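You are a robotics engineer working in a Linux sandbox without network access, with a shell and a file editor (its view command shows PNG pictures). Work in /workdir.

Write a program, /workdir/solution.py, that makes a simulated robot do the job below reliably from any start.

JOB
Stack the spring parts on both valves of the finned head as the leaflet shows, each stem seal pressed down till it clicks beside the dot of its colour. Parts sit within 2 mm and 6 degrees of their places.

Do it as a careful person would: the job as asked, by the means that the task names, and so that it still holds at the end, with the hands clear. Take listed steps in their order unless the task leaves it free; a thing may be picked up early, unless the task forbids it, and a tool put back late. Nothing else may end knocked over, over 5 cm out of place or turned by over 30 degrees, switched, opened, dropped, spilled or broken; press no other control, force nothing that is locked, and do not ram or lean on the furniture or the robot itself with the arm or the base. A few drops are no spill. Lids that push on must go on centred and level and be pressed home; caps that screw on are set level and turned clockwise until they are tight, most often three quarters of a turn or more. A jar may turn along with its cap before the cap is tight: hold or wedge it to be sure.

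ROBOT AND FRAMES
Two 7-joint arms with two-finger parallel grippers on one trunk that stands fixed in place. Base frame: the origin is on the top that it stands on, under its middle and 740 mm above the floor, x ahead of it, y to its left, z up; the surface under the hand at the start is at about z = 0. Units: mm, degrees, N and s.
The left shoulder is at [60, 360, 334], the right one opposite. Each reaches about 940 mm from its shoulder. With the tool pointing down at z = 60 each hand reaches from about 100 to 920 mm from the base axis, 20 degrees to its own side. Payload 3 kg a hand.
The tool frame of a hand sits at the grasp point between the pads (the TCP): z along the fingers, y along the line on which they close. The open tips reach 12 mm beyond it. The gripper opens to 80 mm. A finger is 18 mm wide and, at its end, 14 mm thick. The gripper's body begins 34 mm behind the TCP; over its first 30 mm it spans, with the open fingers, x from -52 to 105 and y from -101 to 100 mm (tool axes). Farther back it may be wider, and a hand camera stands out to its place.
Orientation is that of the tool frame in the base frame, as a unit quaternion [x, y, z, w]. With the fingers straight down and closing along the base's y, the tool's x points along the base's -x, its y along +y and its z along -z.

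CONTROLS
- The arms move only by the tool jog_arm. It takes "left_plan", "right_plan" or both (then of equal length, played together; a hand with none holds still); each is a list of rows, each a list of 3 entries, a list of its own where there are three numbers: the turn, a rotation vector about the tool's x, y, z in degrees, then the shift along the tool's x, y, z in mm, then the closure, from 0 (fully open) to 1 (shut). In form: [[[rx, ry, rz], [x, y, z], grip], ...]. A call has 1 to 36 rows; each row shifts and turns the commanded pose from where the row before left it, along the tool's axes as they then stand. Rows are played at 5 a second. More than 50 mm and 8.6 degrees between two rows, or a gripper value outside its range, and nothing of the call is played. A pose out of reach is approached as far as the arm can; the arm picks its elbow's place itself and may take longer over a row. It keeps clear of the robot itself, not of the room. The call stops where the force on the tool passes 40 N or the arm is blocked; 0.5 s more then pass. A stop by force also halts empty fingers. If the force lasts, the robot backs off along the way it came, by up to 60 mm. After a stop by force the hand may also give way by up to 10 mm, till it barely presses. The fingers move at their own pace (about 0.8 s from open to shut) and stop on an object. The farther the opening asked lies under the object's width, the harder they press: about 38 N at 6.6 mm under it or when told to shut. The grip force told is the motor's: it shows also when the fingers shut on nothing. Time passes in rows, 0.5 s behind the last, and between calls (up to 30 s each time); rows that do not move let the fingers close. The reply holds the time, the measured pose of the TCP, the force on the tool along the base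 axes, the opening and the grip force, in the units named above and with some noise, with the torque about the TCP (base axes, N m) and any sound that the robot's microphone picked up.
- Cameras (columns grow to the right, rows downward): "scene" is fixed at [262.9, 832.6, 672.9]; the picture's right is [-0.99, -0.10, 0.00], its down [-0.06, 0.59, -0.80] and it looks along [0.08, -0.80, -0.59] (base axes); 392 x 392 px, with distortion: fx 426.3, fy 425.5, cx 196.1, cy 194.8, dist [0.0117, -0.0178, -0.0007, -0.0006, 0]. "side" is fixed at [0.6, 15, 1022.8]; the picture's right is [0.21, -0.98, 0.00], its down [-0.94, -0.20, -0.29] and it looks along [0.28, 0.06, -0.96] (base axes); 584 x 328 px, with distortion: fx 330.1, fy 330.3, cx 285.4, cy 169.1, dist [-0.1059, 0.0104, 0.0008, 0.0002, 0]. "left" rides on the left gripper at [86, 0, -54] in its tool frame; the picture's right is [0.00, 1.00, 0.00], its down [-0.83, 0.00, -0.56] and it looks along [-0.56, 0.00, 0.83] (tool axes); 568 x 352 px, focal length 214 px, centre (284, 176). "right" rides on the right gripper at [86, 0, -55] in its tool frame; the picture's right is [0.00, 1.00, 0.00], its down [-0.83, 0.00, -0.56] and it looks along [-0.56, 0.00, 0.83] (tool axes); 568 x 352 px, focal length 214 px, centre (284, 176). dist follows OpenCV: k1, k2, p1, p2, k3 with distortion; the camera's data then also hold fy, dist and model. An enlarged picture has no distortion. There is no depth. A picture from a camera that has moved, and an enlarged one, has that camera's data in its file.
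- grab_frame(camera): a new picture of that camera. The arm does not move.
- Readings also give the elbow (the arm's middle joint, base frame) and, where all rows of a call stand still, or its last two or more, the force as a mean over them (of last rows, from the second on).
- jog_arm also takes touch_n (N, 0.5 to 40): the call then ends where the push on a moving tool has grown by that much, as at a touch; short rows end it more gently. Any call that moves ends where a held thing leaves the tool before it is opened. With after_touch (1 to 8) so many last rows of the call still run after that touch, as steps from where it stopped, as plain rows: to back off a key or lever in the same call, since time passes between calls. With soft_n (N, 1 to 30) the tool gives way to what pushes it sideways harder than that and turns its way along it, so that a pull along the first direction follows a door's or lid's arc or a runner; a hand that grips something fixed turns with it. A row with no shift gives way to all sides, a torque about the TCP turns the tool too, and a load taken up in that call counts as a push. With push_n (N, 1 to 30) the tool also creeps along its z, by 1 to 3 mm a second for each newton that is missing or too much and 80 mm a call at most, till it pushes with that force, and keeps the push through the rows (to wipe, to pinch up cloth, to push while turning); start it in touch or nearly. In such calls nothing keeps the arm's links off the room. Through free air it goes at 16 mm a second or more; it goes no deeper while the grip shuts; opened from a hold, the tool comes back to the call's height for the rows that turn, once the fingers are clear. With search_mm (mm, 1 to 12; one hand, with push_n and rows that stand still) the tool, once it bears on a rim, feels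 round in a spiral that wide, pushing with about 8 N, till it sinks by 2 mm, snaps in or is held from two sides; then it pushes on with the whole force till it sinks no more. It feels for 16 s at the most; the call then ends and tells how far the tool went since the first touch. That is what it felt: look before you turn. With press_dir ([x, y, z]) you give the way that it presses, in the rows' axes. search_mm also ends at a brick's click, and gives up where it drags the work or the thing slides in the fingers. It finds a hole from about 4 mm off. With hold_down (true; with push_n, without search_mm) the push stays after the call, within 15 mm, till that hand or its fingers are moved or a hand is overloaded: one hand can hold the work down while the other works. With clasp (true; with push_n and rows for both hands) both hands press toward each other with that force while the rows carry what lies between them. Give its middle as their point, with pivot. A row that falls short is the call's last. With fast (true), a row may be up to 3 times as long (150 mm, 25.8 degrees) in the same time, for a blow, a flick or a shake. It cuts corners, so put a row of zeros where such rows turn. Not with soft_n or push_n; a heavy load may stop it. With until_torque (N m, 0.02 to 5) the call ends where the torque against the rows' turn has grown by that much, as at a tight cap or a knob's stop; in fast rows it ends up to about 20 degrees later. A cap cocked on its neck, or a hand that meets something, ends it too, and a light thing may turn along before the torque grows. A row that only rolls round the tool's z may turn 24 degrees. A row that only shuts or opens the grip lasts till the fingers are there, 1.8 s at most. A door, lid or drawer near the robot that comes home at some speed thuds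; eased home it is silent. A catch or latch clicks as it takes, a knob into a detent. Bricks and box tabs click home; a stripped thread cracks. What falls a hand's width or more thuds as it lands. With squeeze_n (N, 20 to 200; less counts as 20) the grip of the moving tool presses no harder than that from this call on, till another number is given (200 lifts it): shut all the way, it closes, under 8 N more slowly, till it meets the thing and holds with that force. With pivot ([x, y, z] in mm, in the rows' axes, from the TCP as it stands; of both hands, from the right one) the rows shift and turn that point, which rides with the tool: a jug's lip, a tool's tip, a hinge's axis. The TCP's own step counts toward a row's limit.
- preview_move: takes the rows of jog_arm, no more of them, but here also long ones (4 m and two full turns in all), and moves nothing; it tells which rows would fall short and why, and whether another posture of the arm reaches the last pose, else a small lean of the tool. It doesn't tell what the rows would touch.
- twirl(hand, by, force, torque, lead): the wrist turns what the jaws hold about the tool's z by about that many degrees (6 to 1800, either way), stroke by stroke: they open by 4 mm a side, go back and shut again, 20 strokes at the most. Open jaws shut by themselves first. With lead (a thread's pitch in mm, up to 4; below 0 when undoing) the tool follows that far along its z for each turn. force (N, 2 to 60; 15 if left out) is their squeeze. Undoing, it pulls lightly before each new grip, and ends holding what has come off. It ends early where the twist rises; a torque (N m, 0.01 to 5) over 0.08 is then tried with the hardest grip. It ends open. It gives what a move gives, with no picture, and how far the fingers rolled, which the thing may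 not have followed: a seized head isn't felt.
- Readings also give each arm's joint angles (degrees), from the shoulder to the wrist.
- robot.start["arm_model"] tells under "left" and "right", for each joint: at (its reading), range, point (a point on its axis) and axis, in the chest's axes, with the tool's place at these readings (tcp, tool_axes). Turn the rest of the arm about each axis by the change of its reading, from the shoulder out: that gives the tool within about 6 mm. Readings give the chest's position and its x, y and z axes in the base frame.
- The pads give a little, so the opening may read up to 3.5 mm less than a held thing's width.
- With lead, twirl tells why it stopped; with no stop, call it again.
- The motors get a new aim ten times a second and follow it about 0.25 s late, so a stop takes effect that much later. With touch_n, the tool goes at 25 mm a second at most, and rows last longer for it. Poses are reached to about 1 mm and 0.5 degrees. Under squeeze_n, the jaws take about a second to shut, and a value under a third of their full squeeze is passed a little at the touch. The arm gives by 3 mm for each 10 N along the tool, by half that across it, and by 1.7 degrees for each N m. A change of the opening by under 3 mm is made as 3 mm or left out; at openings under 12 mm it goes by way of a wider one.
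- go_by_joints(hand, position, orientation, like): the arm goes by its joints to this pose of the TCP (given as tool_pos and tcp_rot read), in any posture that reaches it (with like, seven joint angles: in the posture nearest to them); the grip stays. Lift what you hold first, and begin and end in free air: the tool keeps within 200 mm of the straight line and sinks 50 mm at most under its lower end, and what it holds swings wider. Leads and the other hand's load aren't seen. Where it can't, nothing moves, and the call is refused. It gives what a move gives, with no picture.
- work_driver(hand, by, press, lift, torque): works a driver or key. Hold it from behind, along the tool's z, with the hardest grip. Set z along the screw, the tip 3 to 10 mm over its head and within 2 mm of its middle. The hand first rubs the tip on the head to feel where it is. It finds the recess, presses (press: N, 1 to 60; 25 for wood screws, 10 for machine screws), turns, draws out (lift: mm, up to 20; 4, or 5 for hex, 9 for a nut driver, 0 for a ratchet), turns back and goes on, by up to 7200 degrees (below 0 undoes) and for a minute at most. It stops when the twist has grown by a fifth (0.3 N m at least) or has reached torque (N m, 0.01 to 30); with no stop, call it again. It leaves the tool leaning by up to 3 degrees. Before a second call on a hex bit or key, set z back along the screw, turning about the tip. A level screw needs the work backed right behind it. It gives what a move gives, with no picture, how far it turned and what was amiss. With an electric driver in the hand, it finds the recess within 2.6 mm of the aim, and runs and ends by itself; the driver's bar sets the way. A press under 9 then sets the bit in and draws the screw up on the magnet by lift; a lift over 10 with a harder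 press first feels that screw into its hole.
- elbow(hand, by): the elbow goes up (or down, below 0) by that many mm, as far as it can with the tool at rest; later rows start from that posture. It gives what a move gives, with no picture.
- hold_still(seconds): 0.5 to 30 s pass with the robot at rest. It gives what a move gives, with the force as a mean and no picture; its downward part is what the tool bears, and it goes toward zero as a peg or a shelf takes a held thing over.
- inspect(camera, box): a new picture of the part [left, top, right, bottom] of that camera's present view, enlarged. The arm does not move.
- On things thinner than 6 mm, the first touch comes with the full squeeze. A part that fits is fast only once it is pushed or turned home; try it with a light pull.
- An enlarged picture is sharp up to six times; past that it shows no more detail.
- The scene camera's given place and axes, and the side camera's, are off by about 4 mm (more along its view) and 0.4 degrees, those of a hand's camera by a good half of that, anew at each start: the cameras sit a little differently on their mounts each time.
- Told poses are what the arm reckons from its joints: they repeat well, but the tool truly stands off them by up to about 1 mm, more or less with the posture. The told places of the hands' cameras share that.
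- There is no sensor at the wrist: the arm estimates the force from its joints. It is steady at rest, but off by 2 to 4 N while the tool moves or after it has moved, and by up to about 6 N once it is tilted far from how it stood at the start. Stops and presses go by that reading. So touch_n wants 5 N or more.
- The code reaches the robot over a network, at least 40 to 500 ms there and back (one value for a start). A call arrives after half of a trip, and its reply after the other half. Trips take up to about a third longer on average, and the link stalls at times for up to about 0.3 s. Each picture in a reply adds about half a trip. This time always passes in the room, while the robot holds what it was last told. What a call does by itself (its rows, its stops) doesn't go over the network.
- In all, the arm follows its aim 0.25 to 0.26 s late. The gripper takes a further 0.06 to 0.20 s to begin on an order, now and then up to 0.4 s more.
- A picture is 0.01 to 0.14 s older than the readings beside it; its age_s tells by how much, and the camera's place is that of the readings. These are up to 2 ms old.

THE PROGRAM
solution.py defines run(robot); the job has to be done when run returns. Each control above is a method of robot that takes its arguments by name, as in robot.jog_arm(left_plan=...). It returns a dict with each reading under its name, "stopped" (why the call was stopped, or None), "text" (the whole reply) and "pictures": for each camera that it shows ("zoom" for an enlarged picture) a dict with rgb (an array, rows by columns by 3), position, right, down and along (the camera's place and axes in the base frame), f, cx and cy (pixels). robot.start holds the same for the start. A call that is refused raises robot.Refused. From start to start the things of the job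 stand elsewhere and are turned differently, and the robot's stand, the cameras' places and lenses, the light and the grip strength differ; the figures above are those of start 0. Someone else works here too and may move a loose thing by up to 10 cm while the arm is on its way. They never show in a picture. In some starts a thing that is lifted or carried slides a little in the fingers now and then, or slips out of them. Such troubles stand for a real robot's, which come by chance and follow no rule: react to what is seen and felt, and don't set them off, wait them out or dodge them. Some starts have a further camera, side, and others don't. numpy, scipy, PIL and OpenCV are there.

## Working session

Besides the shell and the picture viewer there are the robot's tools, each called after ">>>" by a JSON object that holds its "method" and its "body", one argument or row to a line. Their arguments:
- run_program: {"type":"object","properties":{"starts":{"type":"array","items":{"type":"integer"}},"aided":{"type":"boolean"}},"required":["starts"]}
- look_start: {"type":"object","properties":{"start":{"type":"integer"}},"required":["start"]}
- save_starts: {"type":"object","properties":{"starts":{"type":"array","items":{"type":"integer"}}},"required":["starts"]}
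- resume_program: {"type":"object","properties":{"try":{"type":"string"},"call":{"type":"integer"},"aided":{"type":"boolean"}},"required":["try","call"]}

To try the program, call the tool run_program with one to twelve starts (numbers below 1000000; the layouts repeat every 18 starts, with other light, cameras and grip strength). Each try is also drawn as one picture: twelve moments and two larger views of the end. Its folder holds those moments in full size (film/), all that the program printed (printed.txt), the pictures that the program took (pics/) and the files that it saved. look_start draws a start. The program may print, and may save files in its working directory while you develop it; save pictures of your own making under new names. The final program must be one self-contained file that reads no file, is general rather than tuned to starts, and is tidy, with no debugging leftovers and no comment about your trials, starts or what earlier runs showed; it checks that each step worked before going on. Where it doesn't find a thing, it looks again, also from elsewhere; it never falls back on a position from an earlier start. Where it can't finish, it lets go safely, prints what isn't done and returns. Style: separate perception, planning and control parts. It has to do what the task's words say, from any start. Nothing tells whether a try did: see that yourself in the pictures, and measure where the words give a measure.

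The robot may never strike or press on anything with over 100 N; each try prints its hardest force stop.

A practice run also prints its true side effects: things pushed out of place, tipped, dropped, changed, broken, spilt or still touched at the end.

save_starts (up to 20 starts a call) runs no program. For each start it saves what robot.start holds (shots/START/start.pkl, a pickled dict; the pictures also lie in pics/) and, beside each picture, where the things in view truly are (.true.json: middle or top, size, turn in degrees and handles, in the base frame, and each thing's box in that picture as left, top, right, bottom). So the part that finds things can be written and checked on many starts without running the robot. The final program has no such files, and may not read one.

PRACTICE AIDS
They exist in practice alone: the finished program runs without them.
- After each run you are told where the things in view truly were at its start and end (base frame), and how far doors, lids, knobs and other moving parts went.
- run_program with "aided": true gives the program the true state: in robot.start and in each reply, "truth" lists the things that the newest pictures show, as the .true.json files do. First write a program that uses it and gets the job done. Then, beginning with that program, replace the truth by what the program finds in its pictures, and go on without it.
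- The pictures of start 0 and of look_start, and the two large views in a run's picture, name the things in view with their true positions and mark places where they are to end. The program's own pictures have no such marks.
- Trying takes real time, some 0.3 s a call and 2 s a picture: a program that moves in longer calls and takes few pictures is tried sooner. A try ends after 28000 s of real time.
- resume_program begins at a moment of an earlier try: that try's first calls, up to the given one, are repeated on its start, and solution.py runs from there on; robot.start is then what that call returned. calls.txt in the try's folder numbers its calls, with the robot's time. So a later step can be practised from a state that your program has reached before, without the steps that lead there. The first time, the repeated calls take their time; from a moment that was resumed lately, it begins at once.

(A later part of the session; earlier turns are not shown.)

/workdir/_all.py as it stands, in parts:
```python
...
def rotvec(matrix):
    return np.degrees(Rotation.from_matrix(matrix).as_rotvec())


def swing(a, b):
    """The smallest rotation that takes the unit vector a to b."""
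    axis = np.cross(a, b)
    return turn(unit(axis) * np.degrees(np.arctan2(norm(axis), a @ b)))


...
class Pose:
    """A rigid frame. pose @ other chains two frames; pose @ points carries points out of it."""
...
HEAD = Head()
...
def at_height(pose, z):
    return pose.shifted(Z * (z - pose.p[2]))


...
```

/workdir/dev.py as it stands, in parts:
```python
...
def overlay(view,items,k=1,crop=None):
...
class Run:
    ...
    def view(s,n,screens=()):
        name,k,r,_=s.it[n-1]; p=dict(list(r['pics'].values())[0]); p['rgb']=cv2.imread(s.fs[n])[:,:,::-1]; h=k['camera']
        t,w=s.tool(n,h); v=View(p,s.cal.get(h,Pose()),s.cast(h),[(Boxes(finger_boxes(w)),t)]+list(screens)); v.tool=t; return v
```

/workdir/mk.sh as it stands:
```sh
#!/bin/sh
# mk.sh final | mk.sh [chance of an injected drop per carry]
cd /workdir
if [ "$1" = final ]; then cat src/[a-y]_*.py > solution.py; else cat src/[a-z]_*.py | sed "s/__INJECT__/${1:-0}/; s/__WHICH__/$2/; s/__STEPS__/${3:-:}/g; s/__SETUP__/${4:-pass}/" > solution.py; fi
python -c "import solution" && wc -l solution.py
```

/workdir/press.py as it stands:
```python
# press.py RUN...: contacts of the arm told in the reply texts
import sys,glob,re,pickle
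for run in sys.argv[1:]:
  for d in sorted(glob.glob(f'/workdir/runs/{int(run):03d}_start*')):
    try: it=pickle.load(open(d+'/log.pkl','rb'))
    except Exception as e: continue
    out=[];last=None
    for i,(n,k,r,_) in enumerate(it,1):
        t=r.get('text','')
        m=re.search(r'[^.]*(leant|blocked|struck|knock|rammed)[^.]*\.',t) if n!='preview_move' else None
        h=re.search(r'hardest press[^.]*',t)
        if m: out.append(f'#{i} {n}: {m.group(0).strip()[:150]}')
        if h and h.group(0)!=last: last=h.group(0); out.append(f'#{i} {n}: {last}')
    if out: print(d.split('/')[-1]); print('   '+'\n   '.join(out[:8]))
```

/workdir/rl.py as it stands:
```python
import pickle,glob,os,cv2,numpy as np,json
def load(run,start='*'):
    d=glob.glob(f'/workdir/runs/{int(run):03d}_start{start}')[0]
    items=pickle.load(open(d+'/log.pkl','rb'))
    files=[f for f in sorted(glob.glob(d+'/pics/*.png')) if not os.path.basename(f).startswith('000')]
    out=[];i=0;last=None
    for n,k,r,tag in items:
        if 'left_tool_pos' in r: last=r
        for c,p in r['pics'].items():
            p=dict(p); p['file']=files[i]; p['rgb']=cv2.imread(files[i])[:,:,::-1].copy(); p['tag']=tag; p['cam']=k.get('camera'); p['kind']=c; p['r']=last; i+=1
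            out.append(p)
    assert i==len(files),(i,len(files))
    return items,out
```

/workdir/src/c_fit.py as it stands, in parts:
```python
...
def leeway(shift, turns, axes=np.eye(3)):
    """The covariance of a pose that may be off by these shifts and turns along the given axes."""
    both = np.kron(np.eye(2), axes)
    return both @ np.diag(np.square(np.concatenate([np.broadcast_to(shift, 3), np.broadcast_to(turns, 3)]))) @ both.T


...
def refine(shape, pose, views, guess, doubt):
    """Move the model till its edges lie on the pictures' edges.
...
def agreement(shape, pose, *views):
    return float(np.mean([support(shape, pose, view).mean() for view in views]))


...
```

```bash
cd /workdir && cat jt.py; python jt.py 63 225 316 353 right | cut -c1-170; python - <<'EOF'
import pickle
s=pickle.load(open('shots/9/start.pkl','rb'))
for j in s['arm_model']['right']['joints'] if 'joints' in s['arm_model']['right'] else s['arm_model']['right']: print(j if not isinstance(j,dict) else j['range'])
EOF
```

```text
import sys,pickle,glob,numpy as np
np.set_printoptions(suppress=True,precision=0,linewidth=200)
d=glob.glob(f'/workdir/runs/{int(sys.argv[1]):03d}_start{sys.argv[2]}')[0]; h=sys.argv[5]
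it=pickle.load(open(d+'/log.pkl','rb'))
for i in range(int(sys.argv[3]),int(sys.argv[4])+1):
    n,k,r,_=it[i-1]
    if h+'_elbow' in r: print(i,n,{a:(len(b) if a.endswith('plan') else b) for a,b in k.items() if a in('left_plan','right_plan','touch_n')},r['time'],np.round(r[h+'_tool_pos'],1).tolist(),np.array(r[h+'_joint angles']),np.array(r[h+'_elbow']),(r['stopped'] or '')[:110],[l for l in r['text'].split('\n') if not l.startswith(('left','right','time','chest','stops so'))] if not r['stopped'] else '')
    elif n=='preview_move': print(i,n,r['text'][:150])
316 hold_still {} 363.8 [196.9, -90.5, 133.6] [ 12. -30.  65. 170.  52.  35.  58.] [ -82. -314.  625.]  []
319 jog_arm {'right_plan': 2, 'touch_n': 7} 365.8 [198.9, -90.3, 118.4] [  9. -25.  69. 170.  52.  30.  58.] [ -55. -300.  634.]  []
320 hold_still {} 367.0 [198.9, -90.4, 118.5] [  9. -25.  69. 170.  52.  30.  58.] [ -56. -300.  634.]  []
321 jog_arm {'right_plan': 1} 367.8 [199.0, -90.3, 116.9] [  8. -24.  69. 170.  52.  29.  58.] [ -52. -298.  634.]  []
322 jog_arm {'right_plan': 2, 'touch_n': 14} 368.9 [198.6, -89.9, 113.3] [  7. -23.  70. 170.  51.  28.  58.] [ -46. -295.  636.] stopped in row 1 (right hand): the force
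323 jog_arm {'right_plan': 2, 'touch_n': 14} 369.9 [198.6, -90.1, 112.5] [  7. -22.  71. 170.  51.  28.  58.] [ -44. -294.  636.] stopped in row 1 (right hand): the force
324 jog_arm {'right_plan': 2} 370.9 [199.9, -91.0, 115.1] [  8. -23.  70. 170.  52.  28.  58.] [ -48. -297.  636.]  []
325 jog_arm {'right_plan': 5, 'touch_n': 10} 372.4 [199.7, -91.0, 112.9] [  7. -22.  70. 170.  52.  28.  58.] [ -44. -295.  637.] stopped in row 4 (right hand): the force
326 jog_arm {'right_plan': 2} 373.4 [199.8, -89.6, 114.4] [  7. -23.  70. 170.  52.  28.  58.] [ -46. -296.  636.]  []
327 jog_arm {'right_plan': 5, 'touch_n': 10} 374.6 [200.0, -89.5, 113.1] [  7. -22.  70. 170.  51.  27.  58.] [ -43. -294.  637.] stopped in row 3 (right hand): the force
328 jog_arm {'right_plan': 2} 375.6 [197.3, -89.7, 113.9] [  8. -23.  70. 170.  52.  28.  58.] [ -47. -297.  636.]  []
329 jog_arm {'right_plan': 5, 'touch_n': 10} 377.1 [197.7, -89.8, 112.1] [  7. -22.  71. 170.  52.  27.  58.] [ -43. -295.  637.] stopped in row 5 (right hand): the force
330 jog_arm {'right_plan': 2} 378.1 [197.9, -90.1, 114.1] [  8. -23.  69. 170.  52.  28.  58.] [ -45. -297.  637.]  []
331 jog_arm {'right_plan': 5, 'touch_n': 10} 379.4 [197.9, -90.0, 111.9] [  8. -22.  70. 170.  52.  27.  58.] [ -41. -295.  638.] stopped in row 4 (right hand): the force
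332 jog_arm {'right_plan': 2} 380.4 [198.4, -90.6, 114.5] [  8. -23.  70. 170.  51.  29.  58.] [ -47. -296.  636.]  []
333 jog_arm {'right_plan': 5, 'touch_n': 10} 382.0 [197.9, -90.3, 111.2] [  7. -22.  71. 170.  51.  27.  58.] [ -41. -294.  637.] stopped in row 5 (right hand): the force
334 jog_arm {'right_plan': 2} 383.0 [198.9, -92.1, 114.7] [  8. -23.  69. 170.  52.  28.  58.] [ -48. -298.  636.]  []
335 jog_arm {'right_plan': 5, 'touch_n': 10} 384.5 [199.3, -91.4, 112.7] [  8. -22.  70. 170.  52.  27.  58.] [ -43. -296.  637.] stopped in row 5 (right hand): the force
336 jog_arm {'right_plan': 2} 385.5 [200.4, -91.3, 114.4] [  8. -23.  70. 170.  51.  28.  58.] [ -45. -296.  637.]  []
337 jog_arm {'right_plan': 5, 'touch_n': 10} 386.8 [200.2, -90.9, 113.0] [  7. -22.  70. 170.  51.  27.  58.] [ -42. -295.  637.] stopped in row 3 (right hand): the force
338 jog_arm {'right_plan': 2} 387.8 [200.5, -89.3, 114.2] [  7. -22.  70. 170.  51.  28.  58.] [ -42. -295.  637.]  []
339 jog_arm {'right_plan': 5, 'touch_n': 10} 389.2 [200.3, -89.3, 113.4] [  7. -22.  70. 170.  51.  28.  58.] [ -40. -294.  638.] stopped in row 4 (right hand): the force
340 jog_arm {'right_plan': 2} 390.2 [199.5, -88.4, 113.8] [  7. -22.  70. 170.  51.  28.  58.] [ -42. -295.  638.]  []
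341 jog_arm {'right_plan': 5, 'touch_n': 10} 391.5 [199.5, -88.3, 113.4] [  7. -22.  70. 170.  51.  28.  58.] [ -41. -295.  638.] stopped in row 3 (right hand): the force
342 jog_arm {'right_plan': 2} 392.4 [197.7, -88.9, 114.1] [  8. -23.  70. 170.  51.  28.  59.] [ -46. -296.  636.]  []
343 jog_arm {'right_plan': 5, 'touch_n': 10} 393.9 [197.8, -89.5, 112.5] [  7. -22.  70. 170.  50.  28.  59.] [ -42. -295.  637.] stopped in row 4 (right hand): the force
344 jog_arm {'right_plan': 2} 394.9 [197.0, -89.8, 114.2] [  9. -23.  69. 170.  52.  28.  58.] [ -45. -299.  637.]  []
345 jog_arm {'right_plan': 5, 'touch_n': 10} 396.4 [197.3, -90.0, 108.1] [  7. -20.  71. 170.  51.  25.  58.] [ -33. -293.  640.]  []
346 jog_arm {'right_plan': 2, 'touch_n': 14} 398.2 [197.5, -90.2, 79.4] [-13.  -8.  88. 171.  39.  12.  66.] [  41. -271.  648.]  []
347 jog_arm {'right_plan': 1} 399.3 [197.2, -90.1, 78.3] [-15.  -7.  89. 171.  38.  12.  67.] [  44. -270.  648.] stopped in row 1 (right hand): the force on the tool pas
348 jog_arm {'right_plan': 1} 400.1 [197.2, -90.1, 78.3] [-15.  -7.  89. 170.  38.  12.  67.] [  44. -270.  648.]  []
349 jog_arm {'right_plan': 2} 401.7 [197.2, -90.1, 78.3] [-15.  -7.  90. 171.  38.  12.  67.] [  44. -270.  648.]  []
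350 jog_arm {'right_plan': 2} 403.1 [197.2, -89.7, 158.4] [ 17. -36.  59. 170.  49.  42.  60.] [-105. -336.  615.]  []
351 hold_still {} 404.3 [197.4, -89.9, 158.3] [ 17. -36.  59. 170.  49.  42.  60.] [-104. -336.  615.]  []
at
range
point
axis
slides
tcp
tool_axes
```

```bash
cd /workdir && ./mk.sh 0 "" ":" "_offset(0.3,1.0)"
```

```text
2114 solution.py
```

>>> {"method": "run_program", "body": {
  "starts": [226,233,225,230]
}}

```text
start 226: the program ran to its end; ended at 556 s after 419 calls; force stops 0; side effects: none; picture: runs/064_start226/film.png
truly, at the start (base frame, mm): finned head middle [306.0, -11.0, 54.0], turned 73.0 degrees; spring seat middle [222.0, 155.0, 16.0], turned -90.0 degrees; inner spring middle [221.0, -211.0, 23.0], turned -80.0 degrees; outer spring middle [233.0, -280.0, 25.0], turned -80.0 degrees; spring retainer middle [222.0, 265.0, 16.0], turned -90.0 degrees; spring seat middle [278.0, 155.0, 16.0], turned -90.0 degrees; inner spring middle [276.0, -201.0, 23.0], turned -80.0 degrees; outer spring middle [288.0, -270.0, 25.0], turned -80.0 degrees; spring retainer middle [278.0, 265.0, 16.0], turned -90.0 degrees; green stem seal middle [222.0, 210.0, 11.0], turned -90.0 degrees; red stem seal middle [278.0, 210.0, 11.0], turned -90.0 degrees; spring leaflet middle [528.0, -74.0, 133.0], turned -81.0 degrees; seal tray middle [250.0, 210.0, 9.0], turned -90.0 degrees; spring tray middle [255.0, -240.0, 8.0], turned -80.0 degrees
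truly, at the end (base frame, mm): finned head middle [306.0, -11.0, 54.0], turned 73.0 degrees; spring seat middle [297.0, -39.0, 61.0], turned -15.0 degrees; inner spring middle [297.0, -39.0, 81.0], turned -78.0 degrees; outer spring middle [297.0, -40.0, 81.0], turned -35.0 degrees; spring retainer middle [297.0, -39.0, 99.0], turned -90.0 degrees; spring seat middle [314.0, 17.0, 61.0], turned -150.0 degrees; inner spring middle [314.0, 17.0, 81.0], turned -80.0 degrees; outer spring middle [314.0, 17.0, 81.0], turned -50.0 degrees; spring retainer middle [314.0, 17.0, 99.0], turned -90.0 degrees; green stem seal middle [297.0, -39.0, 71.0], turned -88.0 degrees; red stem seal middle [314.0, 16.0, 71.0], turned -90.0 degrees; spring leaflet middle [528.0, -74.0, 133.0], turned -81.0 degrees; seal tray middle [250.0, 210.0, 9.0], turned -90.0 degrees; spring tray middle [255.0, -237.0, 8.0], turned -80.0 degrees

start 233: the program ran to its end; ended at 630 s after 480 calls; force stops 0; side effects: none; picture: runs/064_start233/film.png
truly, at the start (base frame, mm): finned head middle [263.0, -110.0, 54.0], turned 152.0 degrees; spring seat middle [222.0, 55.0, 16.0], turned -90.0 degrees; inner spring middle [238.0, -325.0, 23.0], turned -68.0 degrees; outer spring middle [264.0, -390.0, 25.0], turned -68.0 degrees; spring retainer middle [222.0, 165.0, 16.0], turned -90.0 degrees; spring seat middle [278.0, 55.0, 16.0], turned -90.0 degrees; inner spring middle [290.0, -304.0, 23.0], turned -68.0 degrees; outer spring middle [316.0, -369.0, 25.0], turned -68.0 degrees; spring retainer middle [278.0, 165.0, 16.0], turned -90.0 degrees; spring leaflet middle [495.0, -97.0, 133.0], turned -87.0 degrees; spring tray middle [277.0, -347.0, 8.0],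 turned -68.0 degrees
truly, at the end (base frame, mm): finned head middle [263.0, -111.0, 54.0], turned 152.0 degrees; spring seat middle [289.0, -124.0, 61.0], turned -105.0 degrees; inner spring middle [289.0, -124.0, 81.0], turned -40.0 degrees; outer spring middle [289.0, -124.0, 81.0], turned -23.0 degrees; spring retainer middle [289.0, -124.0, 99.0], turned -90.0 degrees; spring seat middle [238.0, -97.0, 61.0], turned -105.0 degrees; inner spring middle [238.0, -97.0, 81.0], turned -69.0 degrees; outer spring middle [238.0, -98.0, 81.0], turned -99.0 degrees; spring retainer middle [238.0, -97.0, 99.0], turned -90.0 degrees; green stem seal middle [289.0, -124.0, 71.0], turned -105.0 degrees; red stem seal middle [237.0, -97.0, 71.0], turned -76.0 degrees; spring leaflet middle [495.0, -97.0, 133.0], turned -87.0 degrees; seal tray middle [250.0, 109.0, 9.0], turned -90.0 degrees
Looking again: the red stem seal slipped out of the fingers

start 225: the program ran to its end; ended at 575 s after 500 calls; force stops 0; side effects: none; picture: runs/064_start225/film.png
truly, at the start (base frame, mm): finned head middle [171.0, -98.0, 54.0], turned -166.0 degrees; spring seat middle [222.0, 55.0, 16.0], turned -90.0 degrees; inner spring middle [225.0, -312.0, 23.0], turned -101.0 degrees; outer spring middle [212.0, -381.0, 25.0], turned -101.0 degrees; spring retainer middle [222.0, 165.0, 16.0], turned -90.0 degrees; spring seat middle [278.0, 55.0, 16.0], turned -90.0 degrees; inner spring middle [280.0, -323.0, 23.0], turned -101.0 degrees; outer spring middle [267.0, -392.0, 25.0], turned -101.0 degrees; spring retainer middle [278.0, 165.0, 16.0], turned -90.0 degrees; green stem seal middle [222.0, 110.0, 11.0], turned -90.0 degrees; red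 stem seal middle [278.0, 110.0, 11.0], turned -90.0 degrees; spring leaflet middle [541.0, -98.0, 133.0], turned -86.0 degrees; spring tray middle [246.0, -352.0, 8.0], turned -101.0 degrees; seal tray middle [250.0, 110.0, 9.0], turned -90.0 degrees
truly, at the end (base frame, mm): finned head middle [172.0, -98.0, 54.0], turned -166.0 degrees; spring seat middle [144.0, -105.0, 61.0], turned -120.0 degrees; inner spring middle [145.0, -106.0, 81.0], turned -149.0 degrees; outer spring middle [145.0, -105.0, 81.0], turned 4.0 degrees; spring retainer middle [144.0, -105.0, 99.0], turned -90.0 degrees; spring seat middle [200.0, -92.0, 61.0], turned -65.0 degrees; inner spring middle [200.0, -91.0, 81.0], turned -135.0 degrees; outer spring middle [200.0, -92.0, 81.0], turned -146.0 degrees; spring retainer middle [200.0, -92.0, 99.0], turned -90.0 degrees; green stem seal middle [200.0, -91.0, 71.0], turned -101.0 degrees; seal tray middle [250.0, 109.0, 9.0], turned -90.0 degrees; spring leaflet middle [541.0, -98.0, 133.0], turned -86.0 degrees
Looking again: the inner spring slipped out of the fingers

start 230: the program ran to its end; ended at 638 s after 445 calls; force stops 0; side effects: none; picture: runs/064_start230/film.png
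truly, at the start (base frame, mm): finned head middle [185.0, 61.0, 54.0], turned 74.0 degrees; spring seat middle [227.0, 206.0, 16.0], turned -91.0 degrees; inner spring middle [231.0, -202.0, 23.0], turned -59.0 degrees; outer spring middle [267.0, -262.0, 25.0], turned -59.0 degrees; spring retainer middle [230.0, 316.0, 16.0], turned -91.0 degrees; spring seat middle [283.0, 205.0, 16.0], turned -91.0 degrees; inner spring middle [280.0, -174.0, 23.0], turned -59.0 degrees; outer spring middle [315.0, -234.0, 25.0], turned -59.0 degrees; spring retainer middle [286.0, 315.0, 16.0], turned -91.0 degrees; green stem seal middle [229.0, 261.0, 11.0], turned -91.0 degrees; red stem seal middle [285.0, 260.0, 11.0], turned -91.0 degrees; spring leaflet middle [515.0, 98.0, 133.0], turned -87.0 degrees; spring tray middle [273.0, -218.0, 8.0], turned -59.0 degrees
truly, at the end (base frame, mm): finned head middle [185.0, 61.0, 54.0], turned 74.0 degrees; spring seat middle [193.0, 89.0, 61.0], turned -91.0 degrees; inner spring middle [177.0, 33.0, 81.0], turned -61.0 degrees; outer spring middle [178.0, 33.0, 81.0], turned -15.0 degrees; spring retainer middle [193.0, 89.0, 99.0], turned -91.0 degrees; spring seat middle [178.0, 33.0, 61.0], turned -62.0 degrees; inner spring middle [193.0, 89.0, 81.0], turned -59.0 degrees; outer spring middle [194.0, 89.0, 81.0], turned -30.0 degrees; spring retainer middle [178.0, 33.0, 99.0], turned -90.0 degrees; green stem seal middle [177.0, 33.0, 71.0], turned -89.0 degrees; red stem seal middle [193.0, 89.0, 71.0], turned -88.0 degrees; spring leaflet middle [515.0, 98.0, 133.0], turned -87.0 degrees; spring tray middle [273.0, -218.0, 8.0], turned -59.0 degrees; seal tray middle [256.0, 260.0, 9.0], turned -91.0 degrees
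Looking again: the head isn't where it was
```

```bash
cd /workdir && python press.py 64; grep -c "'touch_n': 10" runs/064*/trace.txt; grep -h calibration runs/064*/trace.txt; grep -A40 MISHAP runs/064_start233/trace.txt | cut -c1-160 | head -70
```

```text
runs/064_start225/trace.txt:0
runs/064_start226/trace.txt:0
runs/064_start230/trace.txt:2
runs/064_start233/trace.txt:5
   calibration [-0.08  1.63 -0.73] [-0.12  0.03  0.04] 0.09
   calibration [-0.36 -2.69  2.84] [ 0.1  -0.01  0.03] 0.23
   calibration [ 2.06 -2.33 -5.83] [ 0.1  -0.1  -0.11] 0.11
   calibration [ 0.57 -0.05 -1.21] [-0.02 -0.17 -0.13] 0.05
   calibration [-0.85  3.04  0.49] [-0.42 -0.03 -0.01] 0.16
   calibration [ 0.83 -0.62 -0.39] [ 0.12 -0.22 -0.27] 0.57
   calibration [1.51 0.67 3.37] [ 0.39 -0.05 -0.06] 0.08
   calibration [-0.38 -1.7   4.3 ] [0.02 0.14 0.08] 0.11
!! MISHAP #183 the red stem seal slipped out of the fingers
 survey right #187
   #192 head OK s 0.90 [ 263.13 -110.94   57.98] 151.96 px 2.6
   #193 tray s 0.77 [249.75 108.18   0.  ] 89.6 d [ 0.26 -0.73  0.  ]
   #194 tray s 0.72 [ 277.84 -348.56    0.  ] -68.2 d [0.27 0.23 0.  ]
 examine red stem seal [277.64 108.99  11.  ] #194
   #202 PIN red stem seal OK s 0.70 t 0.67 [277.88 108.22  11.26] lean 0.3 px 5.6
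 grasp #206 right [277.88 108.22  19.26] yaw 180 tilt 0 open 12 inhand [0. 0. 8.] slant 0 bite 6.5
   #207 fit red stem seal OK s 0.75 t 0.72 [278.24 108.2   11.43] lean 0.2 px 9.7
    shut #215 14.3 42.9
 carry yaw 195 w 14.3 inhand [0.18 0.   8.17]
   #220 head OK s 0.87 [ 263.17 -110.82   57.96] 152.03 px 2.9
    #221 held s 0.72 [0.45 0.41 8.1 ] tilt [-0.18 -0.01] kept [0.45 0.41 8.1 ]
    OFFSET [ 0.21 -0.22  0.  ]
    #225 right {'touch_n': 14} [237.6, -97.0, 80.9] F [1.3, 0.3, 2.1] w 14.3 42.5  the force on the tool changed by as much as was asked; the c
    #226 right {} [237.7, -97.1, 80.8] F [1.0, 1.3, 7.2] w 14.3 43.2  
    #227 right {} [237.8, -97.1, 80.7] F [-2.0, 0.6, 17.8] w 14.3 43.6  
    #228 right {} [237.4, -97.1, 79.4] F [-1.9, -5.0, 19.8] w 14.3 42.9 snap 
    #229 right {} [237.4, -97.1, 79.4] F [1.3, -0.9, 5.6] w 14.3 42.3  
   #233 head OK s 0.87 [ 262.87 -111.3    57.93] 152.21 px 2.8
   #234 fit red stem seal OK s 0.65 t 0.92 [237.28 -97.7   70.96] lean 0.4 px 8.0
STEP green stem seal green #234 t [291.0]
 grasp #238 right [221.69 109.02  19.  ] yaw 210 tilt 0 open 12 inhand [0. 0. 8.] slant 0 bite 6.5
   #239 fit green stem seal OK s 0.75 t 1.13 [221.95 108.67  11.18] lean 0.1 px 9.7
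    shut #247 13.9 38.4
 carry yaw 195 w 13.9 inhand [-0.7   0.    7.42]
   #254 head OK s 0.88 [ 262.7  -111.19   58.04] 152.16 px 2.9
    #255 held s 0.71 [-0.37  0.32  7.16] tilt [ 0.18 -1.06] kept [-0.37  0.32  7.16]
    OFFSET [-0.02 -0.3   0.  ]
    #259 right {'touch_n': 14} [289.1, -124.0, 79.8] F [-2.0, -1.0, 6.8] w 13.9 38.8  the force on the tool changed by as much as was asked; the c
    #260 right {} [289.1, -124.3, 79.8] F [-0.7, 0.3, 6.7] w 13.9 38.1  
    #261 right {} [289.3, -124.0, 79.7] F [-2.8, -2.3, 13.5] w 13.9 38.6  
    #262 right {} [289.3, -123.9, 79.6] F [-4.4, -1.8, 20.6] w 13.9 38.8  
    #263 right {} [289.1, -124.0, 78.5] F [-6.0, -2.8, 25.4] w 13.9 38.8 snap 
    #264 right {} [289.1, -124.1, 78.6] F [-0.6, 3.1, 3.8] w 13.9 38.9  
   #268 head OK s 0.86 [ 262.74 -111.37   57.94] 152.13 px 2.9
   #269 fit green stem seal OK s 0.64 t 1.46 [ 288.41 -124.88   71.17] lean 0.3 px 8.0
STEP inner spring red #269 t [333.6]
 survey left #280
   #285 head OK s 0.92 [ 263.31 -111.35   57.99] 151.98 px 2.6
   #286 tray s 0.69 [250.36 107.89   0.  ] 89.5 d [ 0.61 -0.28  0.  ]
```

View /workdir/runs/064_start233/film.png

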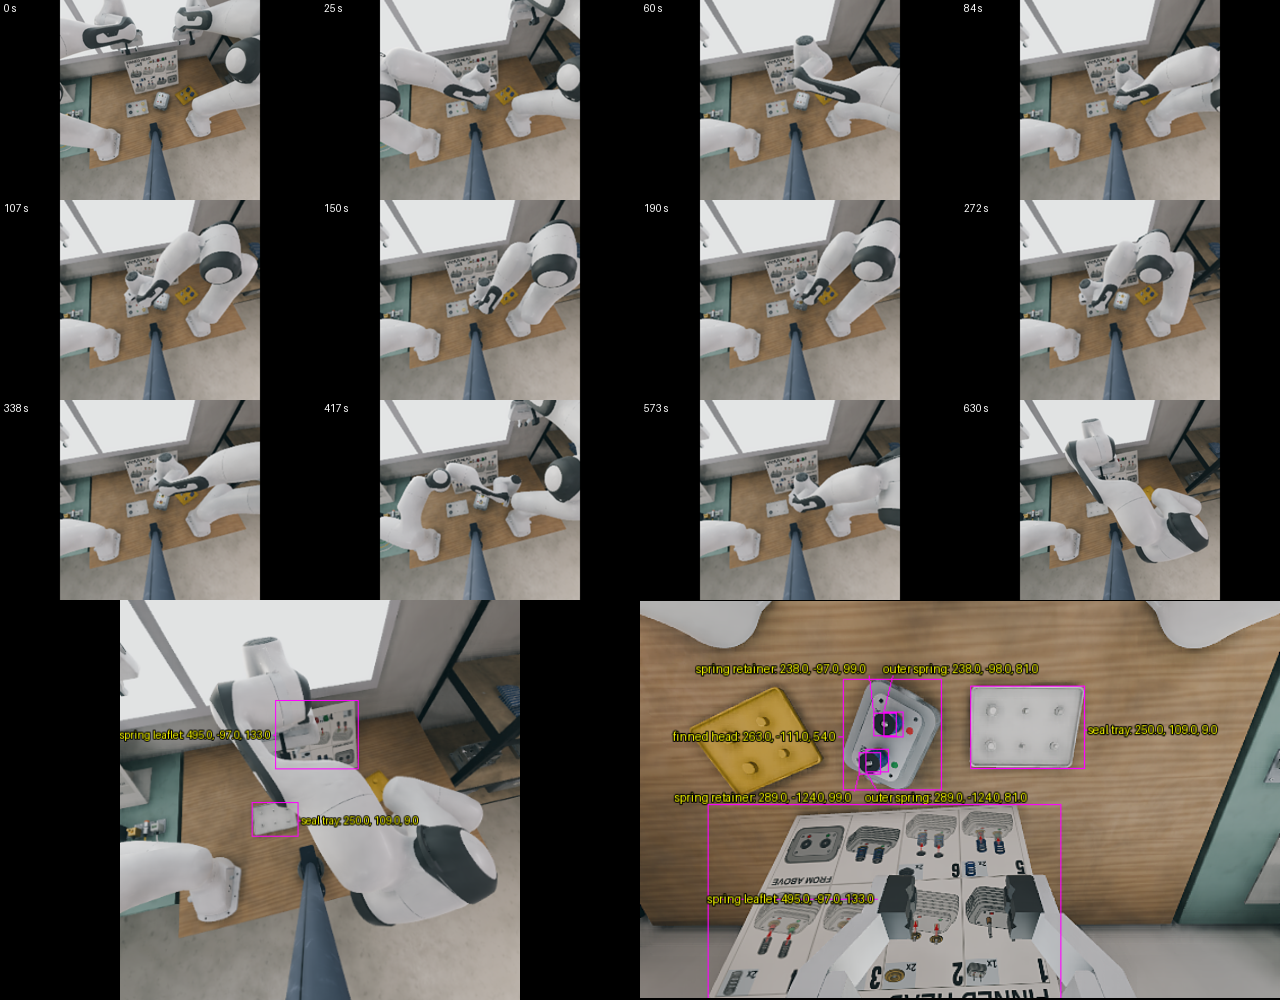

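```bash
cd /workdir && head -40 runs/064_start230/trace.txt | cut -c1-140; grep -E 'head|held|fit' runs/064_start230/trace.txt | sed -n '28,90p' | cut -c1-140
```

```text
STEP spring seat red #2 t [2.6]
 survey left #8
   #13 head OK s 0.93 [179.51  63.31  57.25] 74.20 px 2.4
   #17 head OK s 0.95 [179.74  63.05  55.4 ] 74.17 px 2.4
   #21 head OK s 0.91 [189.8   61.37  55.71] 74.19 px 2.5
   #25 head OK s 0.91 [188.9   61.3   55.88] 74.24 px 2.6
   #29 head OK s 0.88 [186.8   65.03  55.35] 74.19 px 2.6
   #33 head OK s 0.91 [181.43  62.63  55.17] 74.21 px 2.6
   calibration [-0.85  3.04  0.49] [-0.42 -0.03 -0.01] 0.16
 survey right #43
   #48 head OK s 0.91 [185.52  62.87  57.93] 73.91 px 2.4
   #52 head OK s 0.93 [185.47  62.31  57.72] 73.83 px 2.4
   #56 head OK s 0.88 [182.6   60.71  57.59] 73.80 px 2.4
   #60 head OK s 0.91 [184.04  60.95  57.36] 73.70 px 2.6
   #64 head OK s 0.91 [185.36  62.95  57.01] 73.77 px 2.6
   #68 head OK s 0.91 [187.67  61.25  57.2 ] 73.74 px 2.6
   calibration [ 0.83 -0.62 -0.39] [ 0.12 -0.22 -0.27] 0.57
 survey right #71
   #76 head OK s 0.91 [184.03  61.32  57.94] 74.03 px 2.4
   #77 fit outer spring OK s 0.75 t 0.43 [ 312.59 -233.78   25.01] lean 0.3 px 3.1
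   #78 fit outer spring OK s 0.76 t 0.43 [ 264.38 -262.35   25.01] lean 0.4 px 3.2
   #79 fit inner spring OK s 0.67 t 0.44 [ 277.09 -173.09   22.5 ] lean 0.9 px 3.2
   #80 fit inner spring OK s 0.71 t 0.45 [ 229.01 -201.67   22.5 ] lean 1.0 px 3.3
   #81 fit spring seat OK s 0.76 t 0.30 [226.36 206.4   15.5 ] lean 0.2 px 3.2
   #82 fit spring seat OK s 0.81 t 0.30 [282.21 204.76  15.5 ] lean 0.2 px 3.1
   #83 fit spring retainer OK s 0.71 t 0.26 [229.12 315.97  15.5 ] lean 0.2 px 3.2
   #84 fit spring retainer OK s 0.73 t 0.20 [284.89 314.23  15.5 ] lean 0.3 px 3.1
   #85 fit red stem seal OK s 0.73 t 0.77 [283.5  259.49  11.01] lean 0.2 px 3.1
   #86 fit green stem seal OK s 0.71 t 0.99 [227.72 261.16  11.01] lean 0.2 px 3.2
   #87 tray s 0.81 [255.52 260.66   0.  ] 88.5 d [-0.1   0.35  0.  ]
   #88 tray s 0.75 [ 270.63 -218.09    0.  ] -59.5 d [-0.17 -0.36  0.  ]
 grasp #92 right [226.36 206.4   23.5 ] yaw 210 tilt 0 open 12 inhand [0. 0. 8.] slant 0 bite 2.5
   #93 fit spring seat OK s 0.73 t 0.17 [228.64 205.77  15.13] lean 0.4 px 7.4
    shut #99 29.8 36.5
 carry yaw 210 w 29.8 inhand [-0.29 -0.    7.77]
   #104 head OK s 0.71 [185.95  60.51  57.89] 74.01 px 2.8
    #105 held s 0.75 [-0.51  0.57  8.87] tilt [0.98 0.1 ] kept [-0.51  0.57  8.87]
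    OFFSET [ 0.92 -0.4   0.  ]
    #109 right {'touch_n': 14} [194.3, 88.8, 74.3] F [-1.5, -0.3, -0.1] w 29.8 37.4  
   #113 head OK s 0.81 [185.5   60.87  57.74] 73.90 px 2.8
   #114 fit spring seat OK s 0.78 t 0.15 [193.61  88.55  60.14] lean 0.4 px 6.6
   #119 fit spring seat OK s 0.76 t 0.30 [284.38 204.54  15.07] lean 0.5 px 7.4
   #130 head OK s 0.82 [185.48  60.22  57.74] 73.93 px 2.8
    #131 held s 0.72 [-0.82  0.31  8.46] tilt [-0.33  0.01] kept [-0.82  0.31  8.46]
   #139 head OK s 0.83 [185.45  60.24  57.81] 73.91 px 2.8
   #140 fit spring seat OK s 0.81 t 0.24 [177.52  32.47  59.84] lean 0.5 px 6.6
   #145 fit red stem seal OK s 0.77 t 0.77 [285.54 259.48  10.96] lean 0.2 px 9.4
    #151 right {} [285.5, 259.7, 20.6] F [-0.6, 1.8, 1.9] w 12.2 5.3  the held thing left the tool; the commanded pose is now the 
   #157 head OK s 0.82 [185.4   61.02  57.77] 73.95 px 2.8
    #158 held s 0.72 [0.18 0.19 9.86] tilt [ 0.6  -0.66] kept [0.18 0.19 9.86]
   #182 head OK s 0.82 [185.09  61.19  57.81] 73.94 px 2.8
   #183 fit red stem seal OK s 0.68 t 0.91 [193.17  88.96  70.65] lean 0.4 px 7.8
   #188 fit green stem seal OK s 0.74 t 1.21 [229.85 260.52  10.91] lean 0.2 px 9.4
   #201 head OK s 0.83 [185.43  60.93  57.79] 73.98 px 2.8
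    #202 held s 0.72 [-0.04 -0.15  8.4 ] tilt [ 0.17 -0.37] kept [-0.04 -0.15  8.4 ]
   #216 head OK s 0.87 [185.06  60.92  57.87] 73.93 px 2.8
   #217 fit green stem seal OK s 0.68 t 1.45 [177.12  33.09  70.96] lean 0.0 px 7.7
   #233 head OK s 0.93 [185.15  62.02  57.97] 74.20 px 2.5
   #240 fit inner spring OK s 0.57 t 0.40 [ 279.65 -172.67   22.49] lean 0.6 px 6.2
   #251 head OK s 0.89 [185.11  61.88  57.95] 74.20 px 2.8
    #252 held s 0.57 [ 0.34 -0.66 11.03] tilt [0.12 0.94] kept [ 0.34 -0.66 11.03]
   #260 head OK s 0.89 [185.01  61.9   57.92] 74.21 px 2.8
   #261 fit inner spring OK s 0.66 t 0.47 [192.88  89.67  81.18] lean 0.6 px 5.6
   #266 fit inner spring OK s 0.61 t 0.45 [ 231.14 -201.07   22.47] lean 0.9 px 6.2
   #277 head OK s 0.87 [185.11  61.7   57.92] 74.17 px 2.8
    #278 held s 0.50 [-0.14 -0.69 12.62] tilt [0.   2.14] kept [-0.14 -0.69 12.62]
   #282 head OK s 0.87 [185.17  61.9   57.89] 74.25 px 2.8
    #283 held s 0.56 [ 0.13 -0.79 11.55] tilt [0.26 3.32] kept [ 0.13 -0.79 11.55]
   #291 head OK s 0.88 [184.81  61.66  57.91] 74.24 px 2.8
   #292 fit inner spring OK s 0.64 t 0.45 [176.94  33.78  81.23] lean 0.9 px 5.6
   #297 fit outer spring OK s 0.75 t 0.42 [ 315.1  -232.53   24.75] lean 0.3 px 5.4
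   #308 head OK s 0.86 [184.96  61.85  57.92] 74.17 px 2.8
    #309 held s 0.70 [-0.08 -0.93 12.43] tilt [-0.21  0.28] kept [-0.08 -0.93 12.43]
   #318 head OK s 0.85 [184.9   61.92  57.92] 74.19 px 2.8
   #319 fit outer spring OK s 0.62 t 0.45 [192.86  89.68  79.1 ] lean 0.5 px 4.9
   #324 fit outer spring OK s 0.75 t 0.41 [ 267.02 -261.03   24.72] lean 0.2 px 5.4
   #335 head OK s 0.89 [184.95  61.66  57.89] 74.22 px 2.8
    #336 held s 0.72 [ 0.44 -0.52 12.04] tilt [-0.03 -0.47] kept [ 0.44 -0.52 12.04]
   #344 head OK s 0.86 [184.87  61.83  57.95] 74.18 px 2.8
   #345 fit outer spring OK s 0.61 t 0.44 [177.11  33.71  79.55] lean 0.9 px 4.9
   #361 head OK s 0.90 [183.53  62.07  57.99] 74.02 px 2.4
   #369 fit spring retainer OK s 0.71 t 0.32 [231.25 314.66  15.27] lean 1.2 px 7.6
   #380 head OK s 0.63 [185.74  60.17  57.9 ] 73.88 px 2.8
    #381 held s 0.82 [-0.9  -0.14 10.93] tilt [0.38 0.67] kept [-0.9  -0.14 10.93]
   #389 head OK s 0.70 [185.47  59.91  57.9 ] 73.92 px 2.8
   #390 fit spring retainer OK s 0.82 t 0.24 [193.47  87.62  97.83] lean 0.1 px 6.7
   #395 fit spring retainer OK s 0.67 t 0.24 [287.42 312.92  15.26] lean 1.8 px 7.6
   #406 head no s 0.56 [185.65  59.84  57.92] 73.99 px 2.8
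!! MISHAP #406 the head isn't where it was
   #427 head OK s 0.89 [183.89  61.8   58.  ] 74.04 px 2.4
   #431 head OK s 0.85 [184.97  60.72  57.79] 73.93 px 2.8
    #432 held s 0.79 [-0.43  0.23 10.68] tilt [0.49 0.91] kept [-0.43  0.23 10.68]
   #440 head OK s 0.84 [184.63  60.73  57.83] 73.94 px 2.8
   #441 fit spring retainer OK s 0.81 t 0.28 [176.75  32.93  98.42] lean 0.5 px 6.7
```

```bash
cd /workdir && cat > t_cal.py <<'EOF'
from dev import *
r=Run(64,230)
ims=[]
for n in (104,406,431):
    v=r.view(n)
    f=[x for x in r.fits if x[0]==n and x[1]=='head'][0]
    ims.append(overlay(v,[(HEAD,Pose(f[2],f[3]))],1.5))
cv2.imwrite('/tmp/o.png',np.vstack(ims))
EOF
python t_cal.py; python jt.py 64 230 44 70 right | grep hold_still| cut -c1-170;  python jt.py 64 230 100 104 right | cut -c1-170; python jt.py 64 230 400 432 right | cut -c1-170
```

```text
46 hold_still {} 64.5 [289.2, -0.3, 360.1] [ 31. -18.  20. 132.  18.  76.  44.] [  24. -349.  658.]  []
51 hold_still {} 70.2 [185.7, 63.3, 317.6] [ 38. -21.  34. 139.  14.  59.  63.] [  -6. -353.  654.]  []
55 hold_still {} 78.0 [185.6, 63.1, 317.7] [  62.  -18.   11.  140.    4.   58. -105.] [  37. -370.  660.]  []
59 hold_still {} 82.1 [186.4, 61.9, 163.2] [  60.   -1.   13.  149.    0.   32. -102.] [  81. -285.  651.]  []
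63 hold_still {} 87.2 [184.9, 63.0, 162.9] [ 58.  -1.  15. 148.   0.  33. -27.] [  81. -284.  651.]  []
67 hold_still {} 93.2 [184.7, 62.9, 162.6] [ 56.  -1.  18. 149.  -0.  32.  74.] [  81. -284.  651.]  []
100 jog_arm {'right_plan': 3} 135.4 [228.0, 205.8, 77.9] [  65.   30.    8.  118.   -8.   32. -132.] [ 146. -147.  566.]  []
101 preview_move every row is in reach
102 jog_arm {'right_plan': 9} 138.3 [192.1, 90.0, 130.3] [  60.    8.   13.  144.   -4.   29. -133.] [ 106. -243.  635.]  []
103 hold_still {} 139.6 [192.1, 90.2, 130.3] [  60.    8.   13.  144.   -4.   29. -133.] [ 106. -242.  635.]  []
400 jog_arm {'right_plan': 2} 571.4 [287.1, 312.1, 24.9] [ 27.  82.  67.  80. -77.  69. -62.] [ 309. -150.  349.]  []
401 hold_still {} 572.8 [287.1, 312.1, 24.9] [ 27.  82.  67.  80. -77.  69. -62.] [ 309. -150.  349.]  []
402 jog_arm {'right_plan': 3} 574.2 [287.0, 312.1, 79.7] [ 25.  78.  71.  82. -75.  73. -62.] [ 313. -158.  374.]  []
403 preview_move every row is in reach
404 jog_arm {'right_plan': 16} 578.4 [177.2, 32.0, 132.7] [-22.  63.  88. 148. -76.  67. -42.] [ 354. -388.  473.]  []
405 hold_still {} 579.7 [177.2, 32.0, 132.6] [-22.  63.  88. 148. -76.  67. -42.] [ 354. -388.  473.]  []
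407 jog_arm {'right_plan': 3} 581.7 [177.3, 31.8, 188.1] [-25.  64.  98. 147. -69.  72. -44.] [ 346. -406.  484.]  []
408 preview_move every row is in reach
409 jog_arm {'right_plan': 23} 587.3 [290.6, 0.1, 360.0] [-55.  42. 119. 131. -23.  78.  79.] [ 223. -465.  597.]  []
410 hold_still {} 588.6 [290.5, 0.1, 360.0] [-55.  42. 119. 131. -23.  78.  79.] [ 223. -465.  597.]  []
411 elbow {} 589.8 [290.4, 0.2, 359.8] [-50.  47. 117. 130. -28.  80.  84.] [ 250. -471.  575.]  []
412 hold_still {} 591.2 [290.5, 0.1, 359.8] [-50.  47. 117. 130. -28.  80.  84.] [ 250. -472.  575.]  []
413 preview_move every row is in reach
414 jog_arm {'right_plan': 12} 594.7 [300.0, 261.2, 229.5] [ 20.  44.  62.  95. -42.  67.  93.] [ 268. -205.  533.]  []
415 hold_still {} 596.0 [299.8, 261.0, 229.5] [ 20.  44.  62.  95. -42.  67.  93.] [ 268. -206.  533.]  []
416 elbow {} 597.9 [300.7, 260.6, 230.7] [ 47.  28.  26.  98. -14.  57.  78.] [ 182. -179.  577.]  []
417 hold_still {} 599.2 [300.6, 260.5, 230.3] [ 47.  28.  26.  98. -14.  58.  78.] [ 182. -179.  577.]  []
418 elbow {} 600.3 [300.6, 260.5, 230.4] [ 47.  28.  26.  98. -14.  58.  78.] [ 182. -179.  577.]  []
419 hold_still {} 601.6 [300.6, 260.5, 230.4] [ 47.  28.  26.  98. -14.  58.  78.] [ 182. -179.  577.]  []
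420 preview_move every row is in reach
421 jog_arm {'right_plan': 12} 605.1 [290.1, -0.2, 359.8] [ 30. -18.  21. 132.  18.  76.  43.] [  22. -348.  658.]  []
422 hold_still {} 606.4 [290.2, 0.2, 359.5] [ 30. -18.  21. 132.  18.  76.  43.] [  23. -348.  658.]  []
423 preview_move every row is in reach
424 jog_arm {'right_plan': 1} 607.6 [290.2, 0.2, 359.4] [ 30. -18.  21. 132.  18.  76.  43.] [  23. -348.  658.]  []
425 hold_still {} 609.0 [290.2, 0.2, 359.4] [ 30. -18.  21. 132.  18.  76.  43.] [  23. -348.  658.]  []
428 preview_move every row is in reach
429 jog_arm {'right_plan': 24} 617.2 [176.0, 32.3, 133.1] [ 52.  -0.  21. 155.   0.  26. -92.] [  82. -282.  651.]  []
430 hold_still {} 618.6 [176.0, 32.3, 133.3] [ 52.  -0.  21. 155.   0.  26. -92.] [  82. -283.  651.]  []
```

View /tmp/o.png

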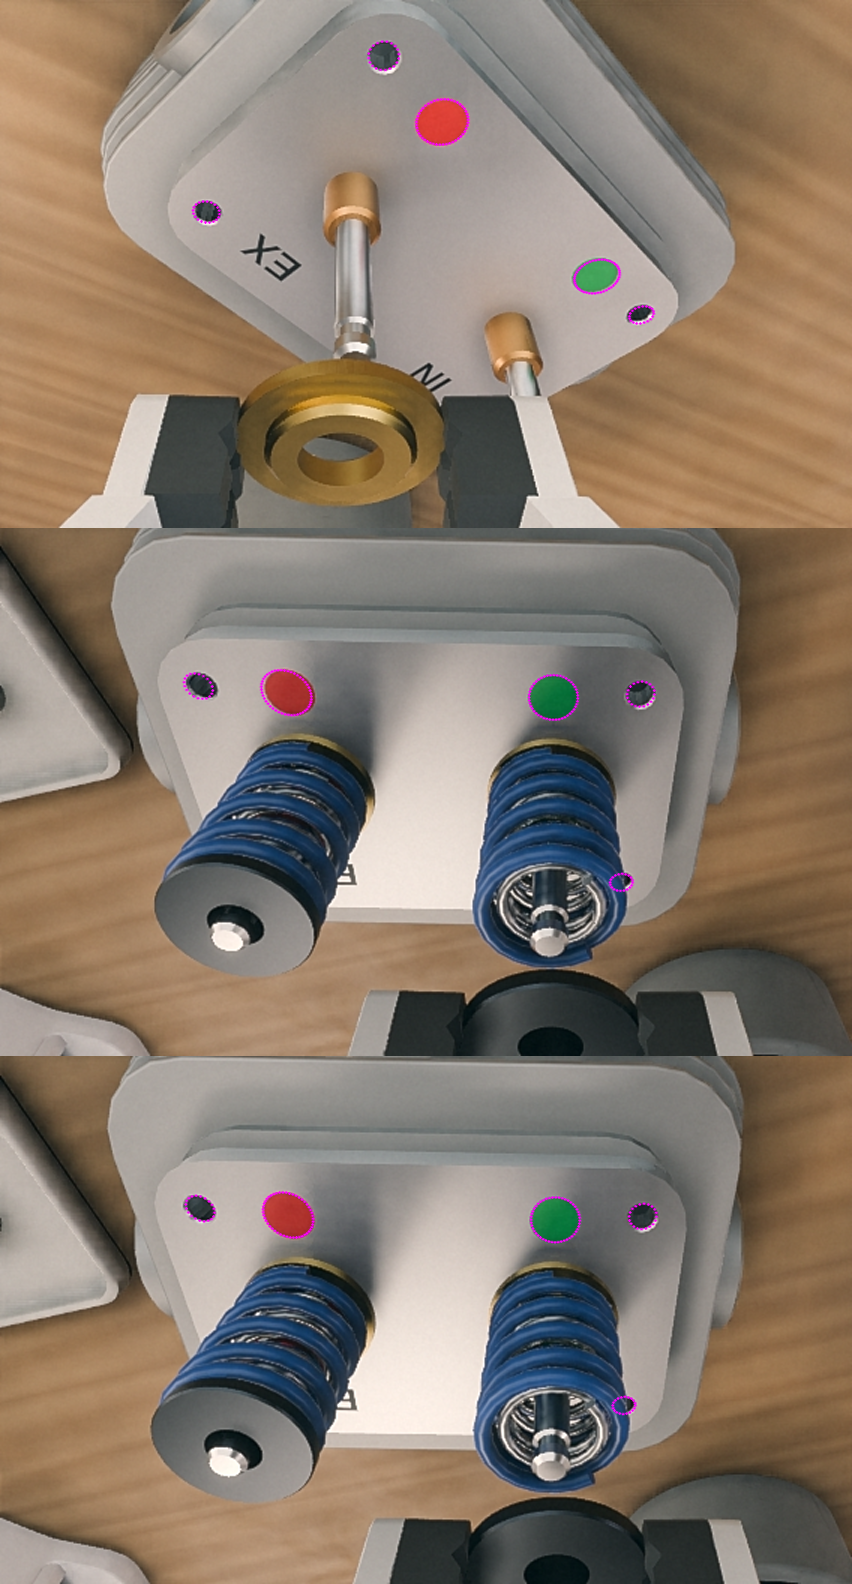

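```bash
cd /workdir && cat > t_cal.py <<'EOF'
from dev import *
r=Run(64,230)
for n in (76,104,113,130,157,201,251,308,380,389,406,431,440):
    v=r.view(n)
    f=[x for x in r.fits if x[0]==n and x[1]=='head'][0]
    g=Pose(f[2],f[3]); out=[]
    for dz,dt in ((0.3,0.01),(1,0.01),(3,0.01),(3,1)):
        p=refine(HEAD,g,[v],at_height(g,58),leeway((20,20,dz),dt))
        out.append('%s %.2f'%(p.p,agreement(HEAD,p,v))+(' %s'%rotvec(swing(Z,p.axis))[:2] if dt==1 else ''))
    print(n,*out,sep=' | ')
EOF
python t_cal.py
```

```text
76 | [184.06  61.33  57.94] 0.90 | [184.05  61.38  57.65] 0.91 | [184.03  61.43  57.41] 0.91 | [184.02  61.43  57.36] 0.92 [0.01 0.09]
104 | [185.91  60.51  57.87] 0.72 | [185.51  60.2   56.85] 0.88 | [185.44  60.13  56.71] 0.89 | [185.52  60.22  56.85] 0.89 [ 0.18 -0.03]
113 | [185.48  60.87  57.74] 0.81 | [185.21  60.56  57.1 ] 0.87 | [185.13  60.48  56.92] 0.88 | [185.21  60.54  57.09] 0.88 [0.21 0.  ]
130 | [185.47  60.2   57.74] 0.82 | [185.33  60.21  57.35] 0.86 | [185.29  60.21  57.27] 0.86 | [185.3   60.19  57.28] 0.87 [0.27 0.05]
157 | [185.39  61.02  57.77] 0.82 | [185.14  61.03  57.3 ] 0.88 | [185.05  61.04  57.13] 0.88 | [185.1   61.05  57.26] 0.90 [ 0.45 -0.04]
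201 | [185.41  60.93  57.78] 0.83 | [185.27  61.1   57.36] 0.88 | [185.23  61.15  57.25] 0.89 | [185.19  61.18  57.23] 0.89 [0.29 0.14]
251 | [185.1   61.86  57.95] 0.89 | [185.05  61.87  57.83] 0.89 | [185.04  61.87  57.79] 0.90 | [185.07  61.87  57.89] 0.91 [ 0.3  -0.05]
308 | [184.96  61.85  57.91] 0.81 | [184.9   61.8   57.77] 0.81 | [184.89  61.79  57.75] 0.81 | [184.95  61.84  57.83] 0.82 [ 0.12 -0.21]
380 | [185.71  60.2   57.9 ] 0.60 | [185.18  60.41  56.61] 0.82 | [185.04  60.41  56.33] 0.83 | [185.11  60.42  56.5 ] 0.85 [0.39 0.02]
389 | [185.45  59.92  57.88] 0.66 | [185.06  60.09  56.82] 0.81 | [184.91  60.06  56.46] 0.82 | [184.99  60.1   56.65] 0.84 [ 0.4  -0.11]
406 | [185.63  59.84  57.93] 0.53 | [185.07  59.99  56.49] 0.79 | [184.96  60.07  56.18] 0.81 | [184.95  60.09  56.18] 0.80 [0.15 0.06]
431 | [184.97  60.74  57.81] 0.81 | [184.83  60.85  57.42] 0.83 | [184.8   60.88  57.35] 0.83 | [184.76  60.91  57.29] 0.83 [0.2  0.03]
440 | [184.62  60.74  57.82] 0.79 | [184.5   60.85  57.43] 0.81 | [184.46  60.91  57.27] 0.81 | [184.43  60.94  57.23] 0.82 [0.24 0.06]
```

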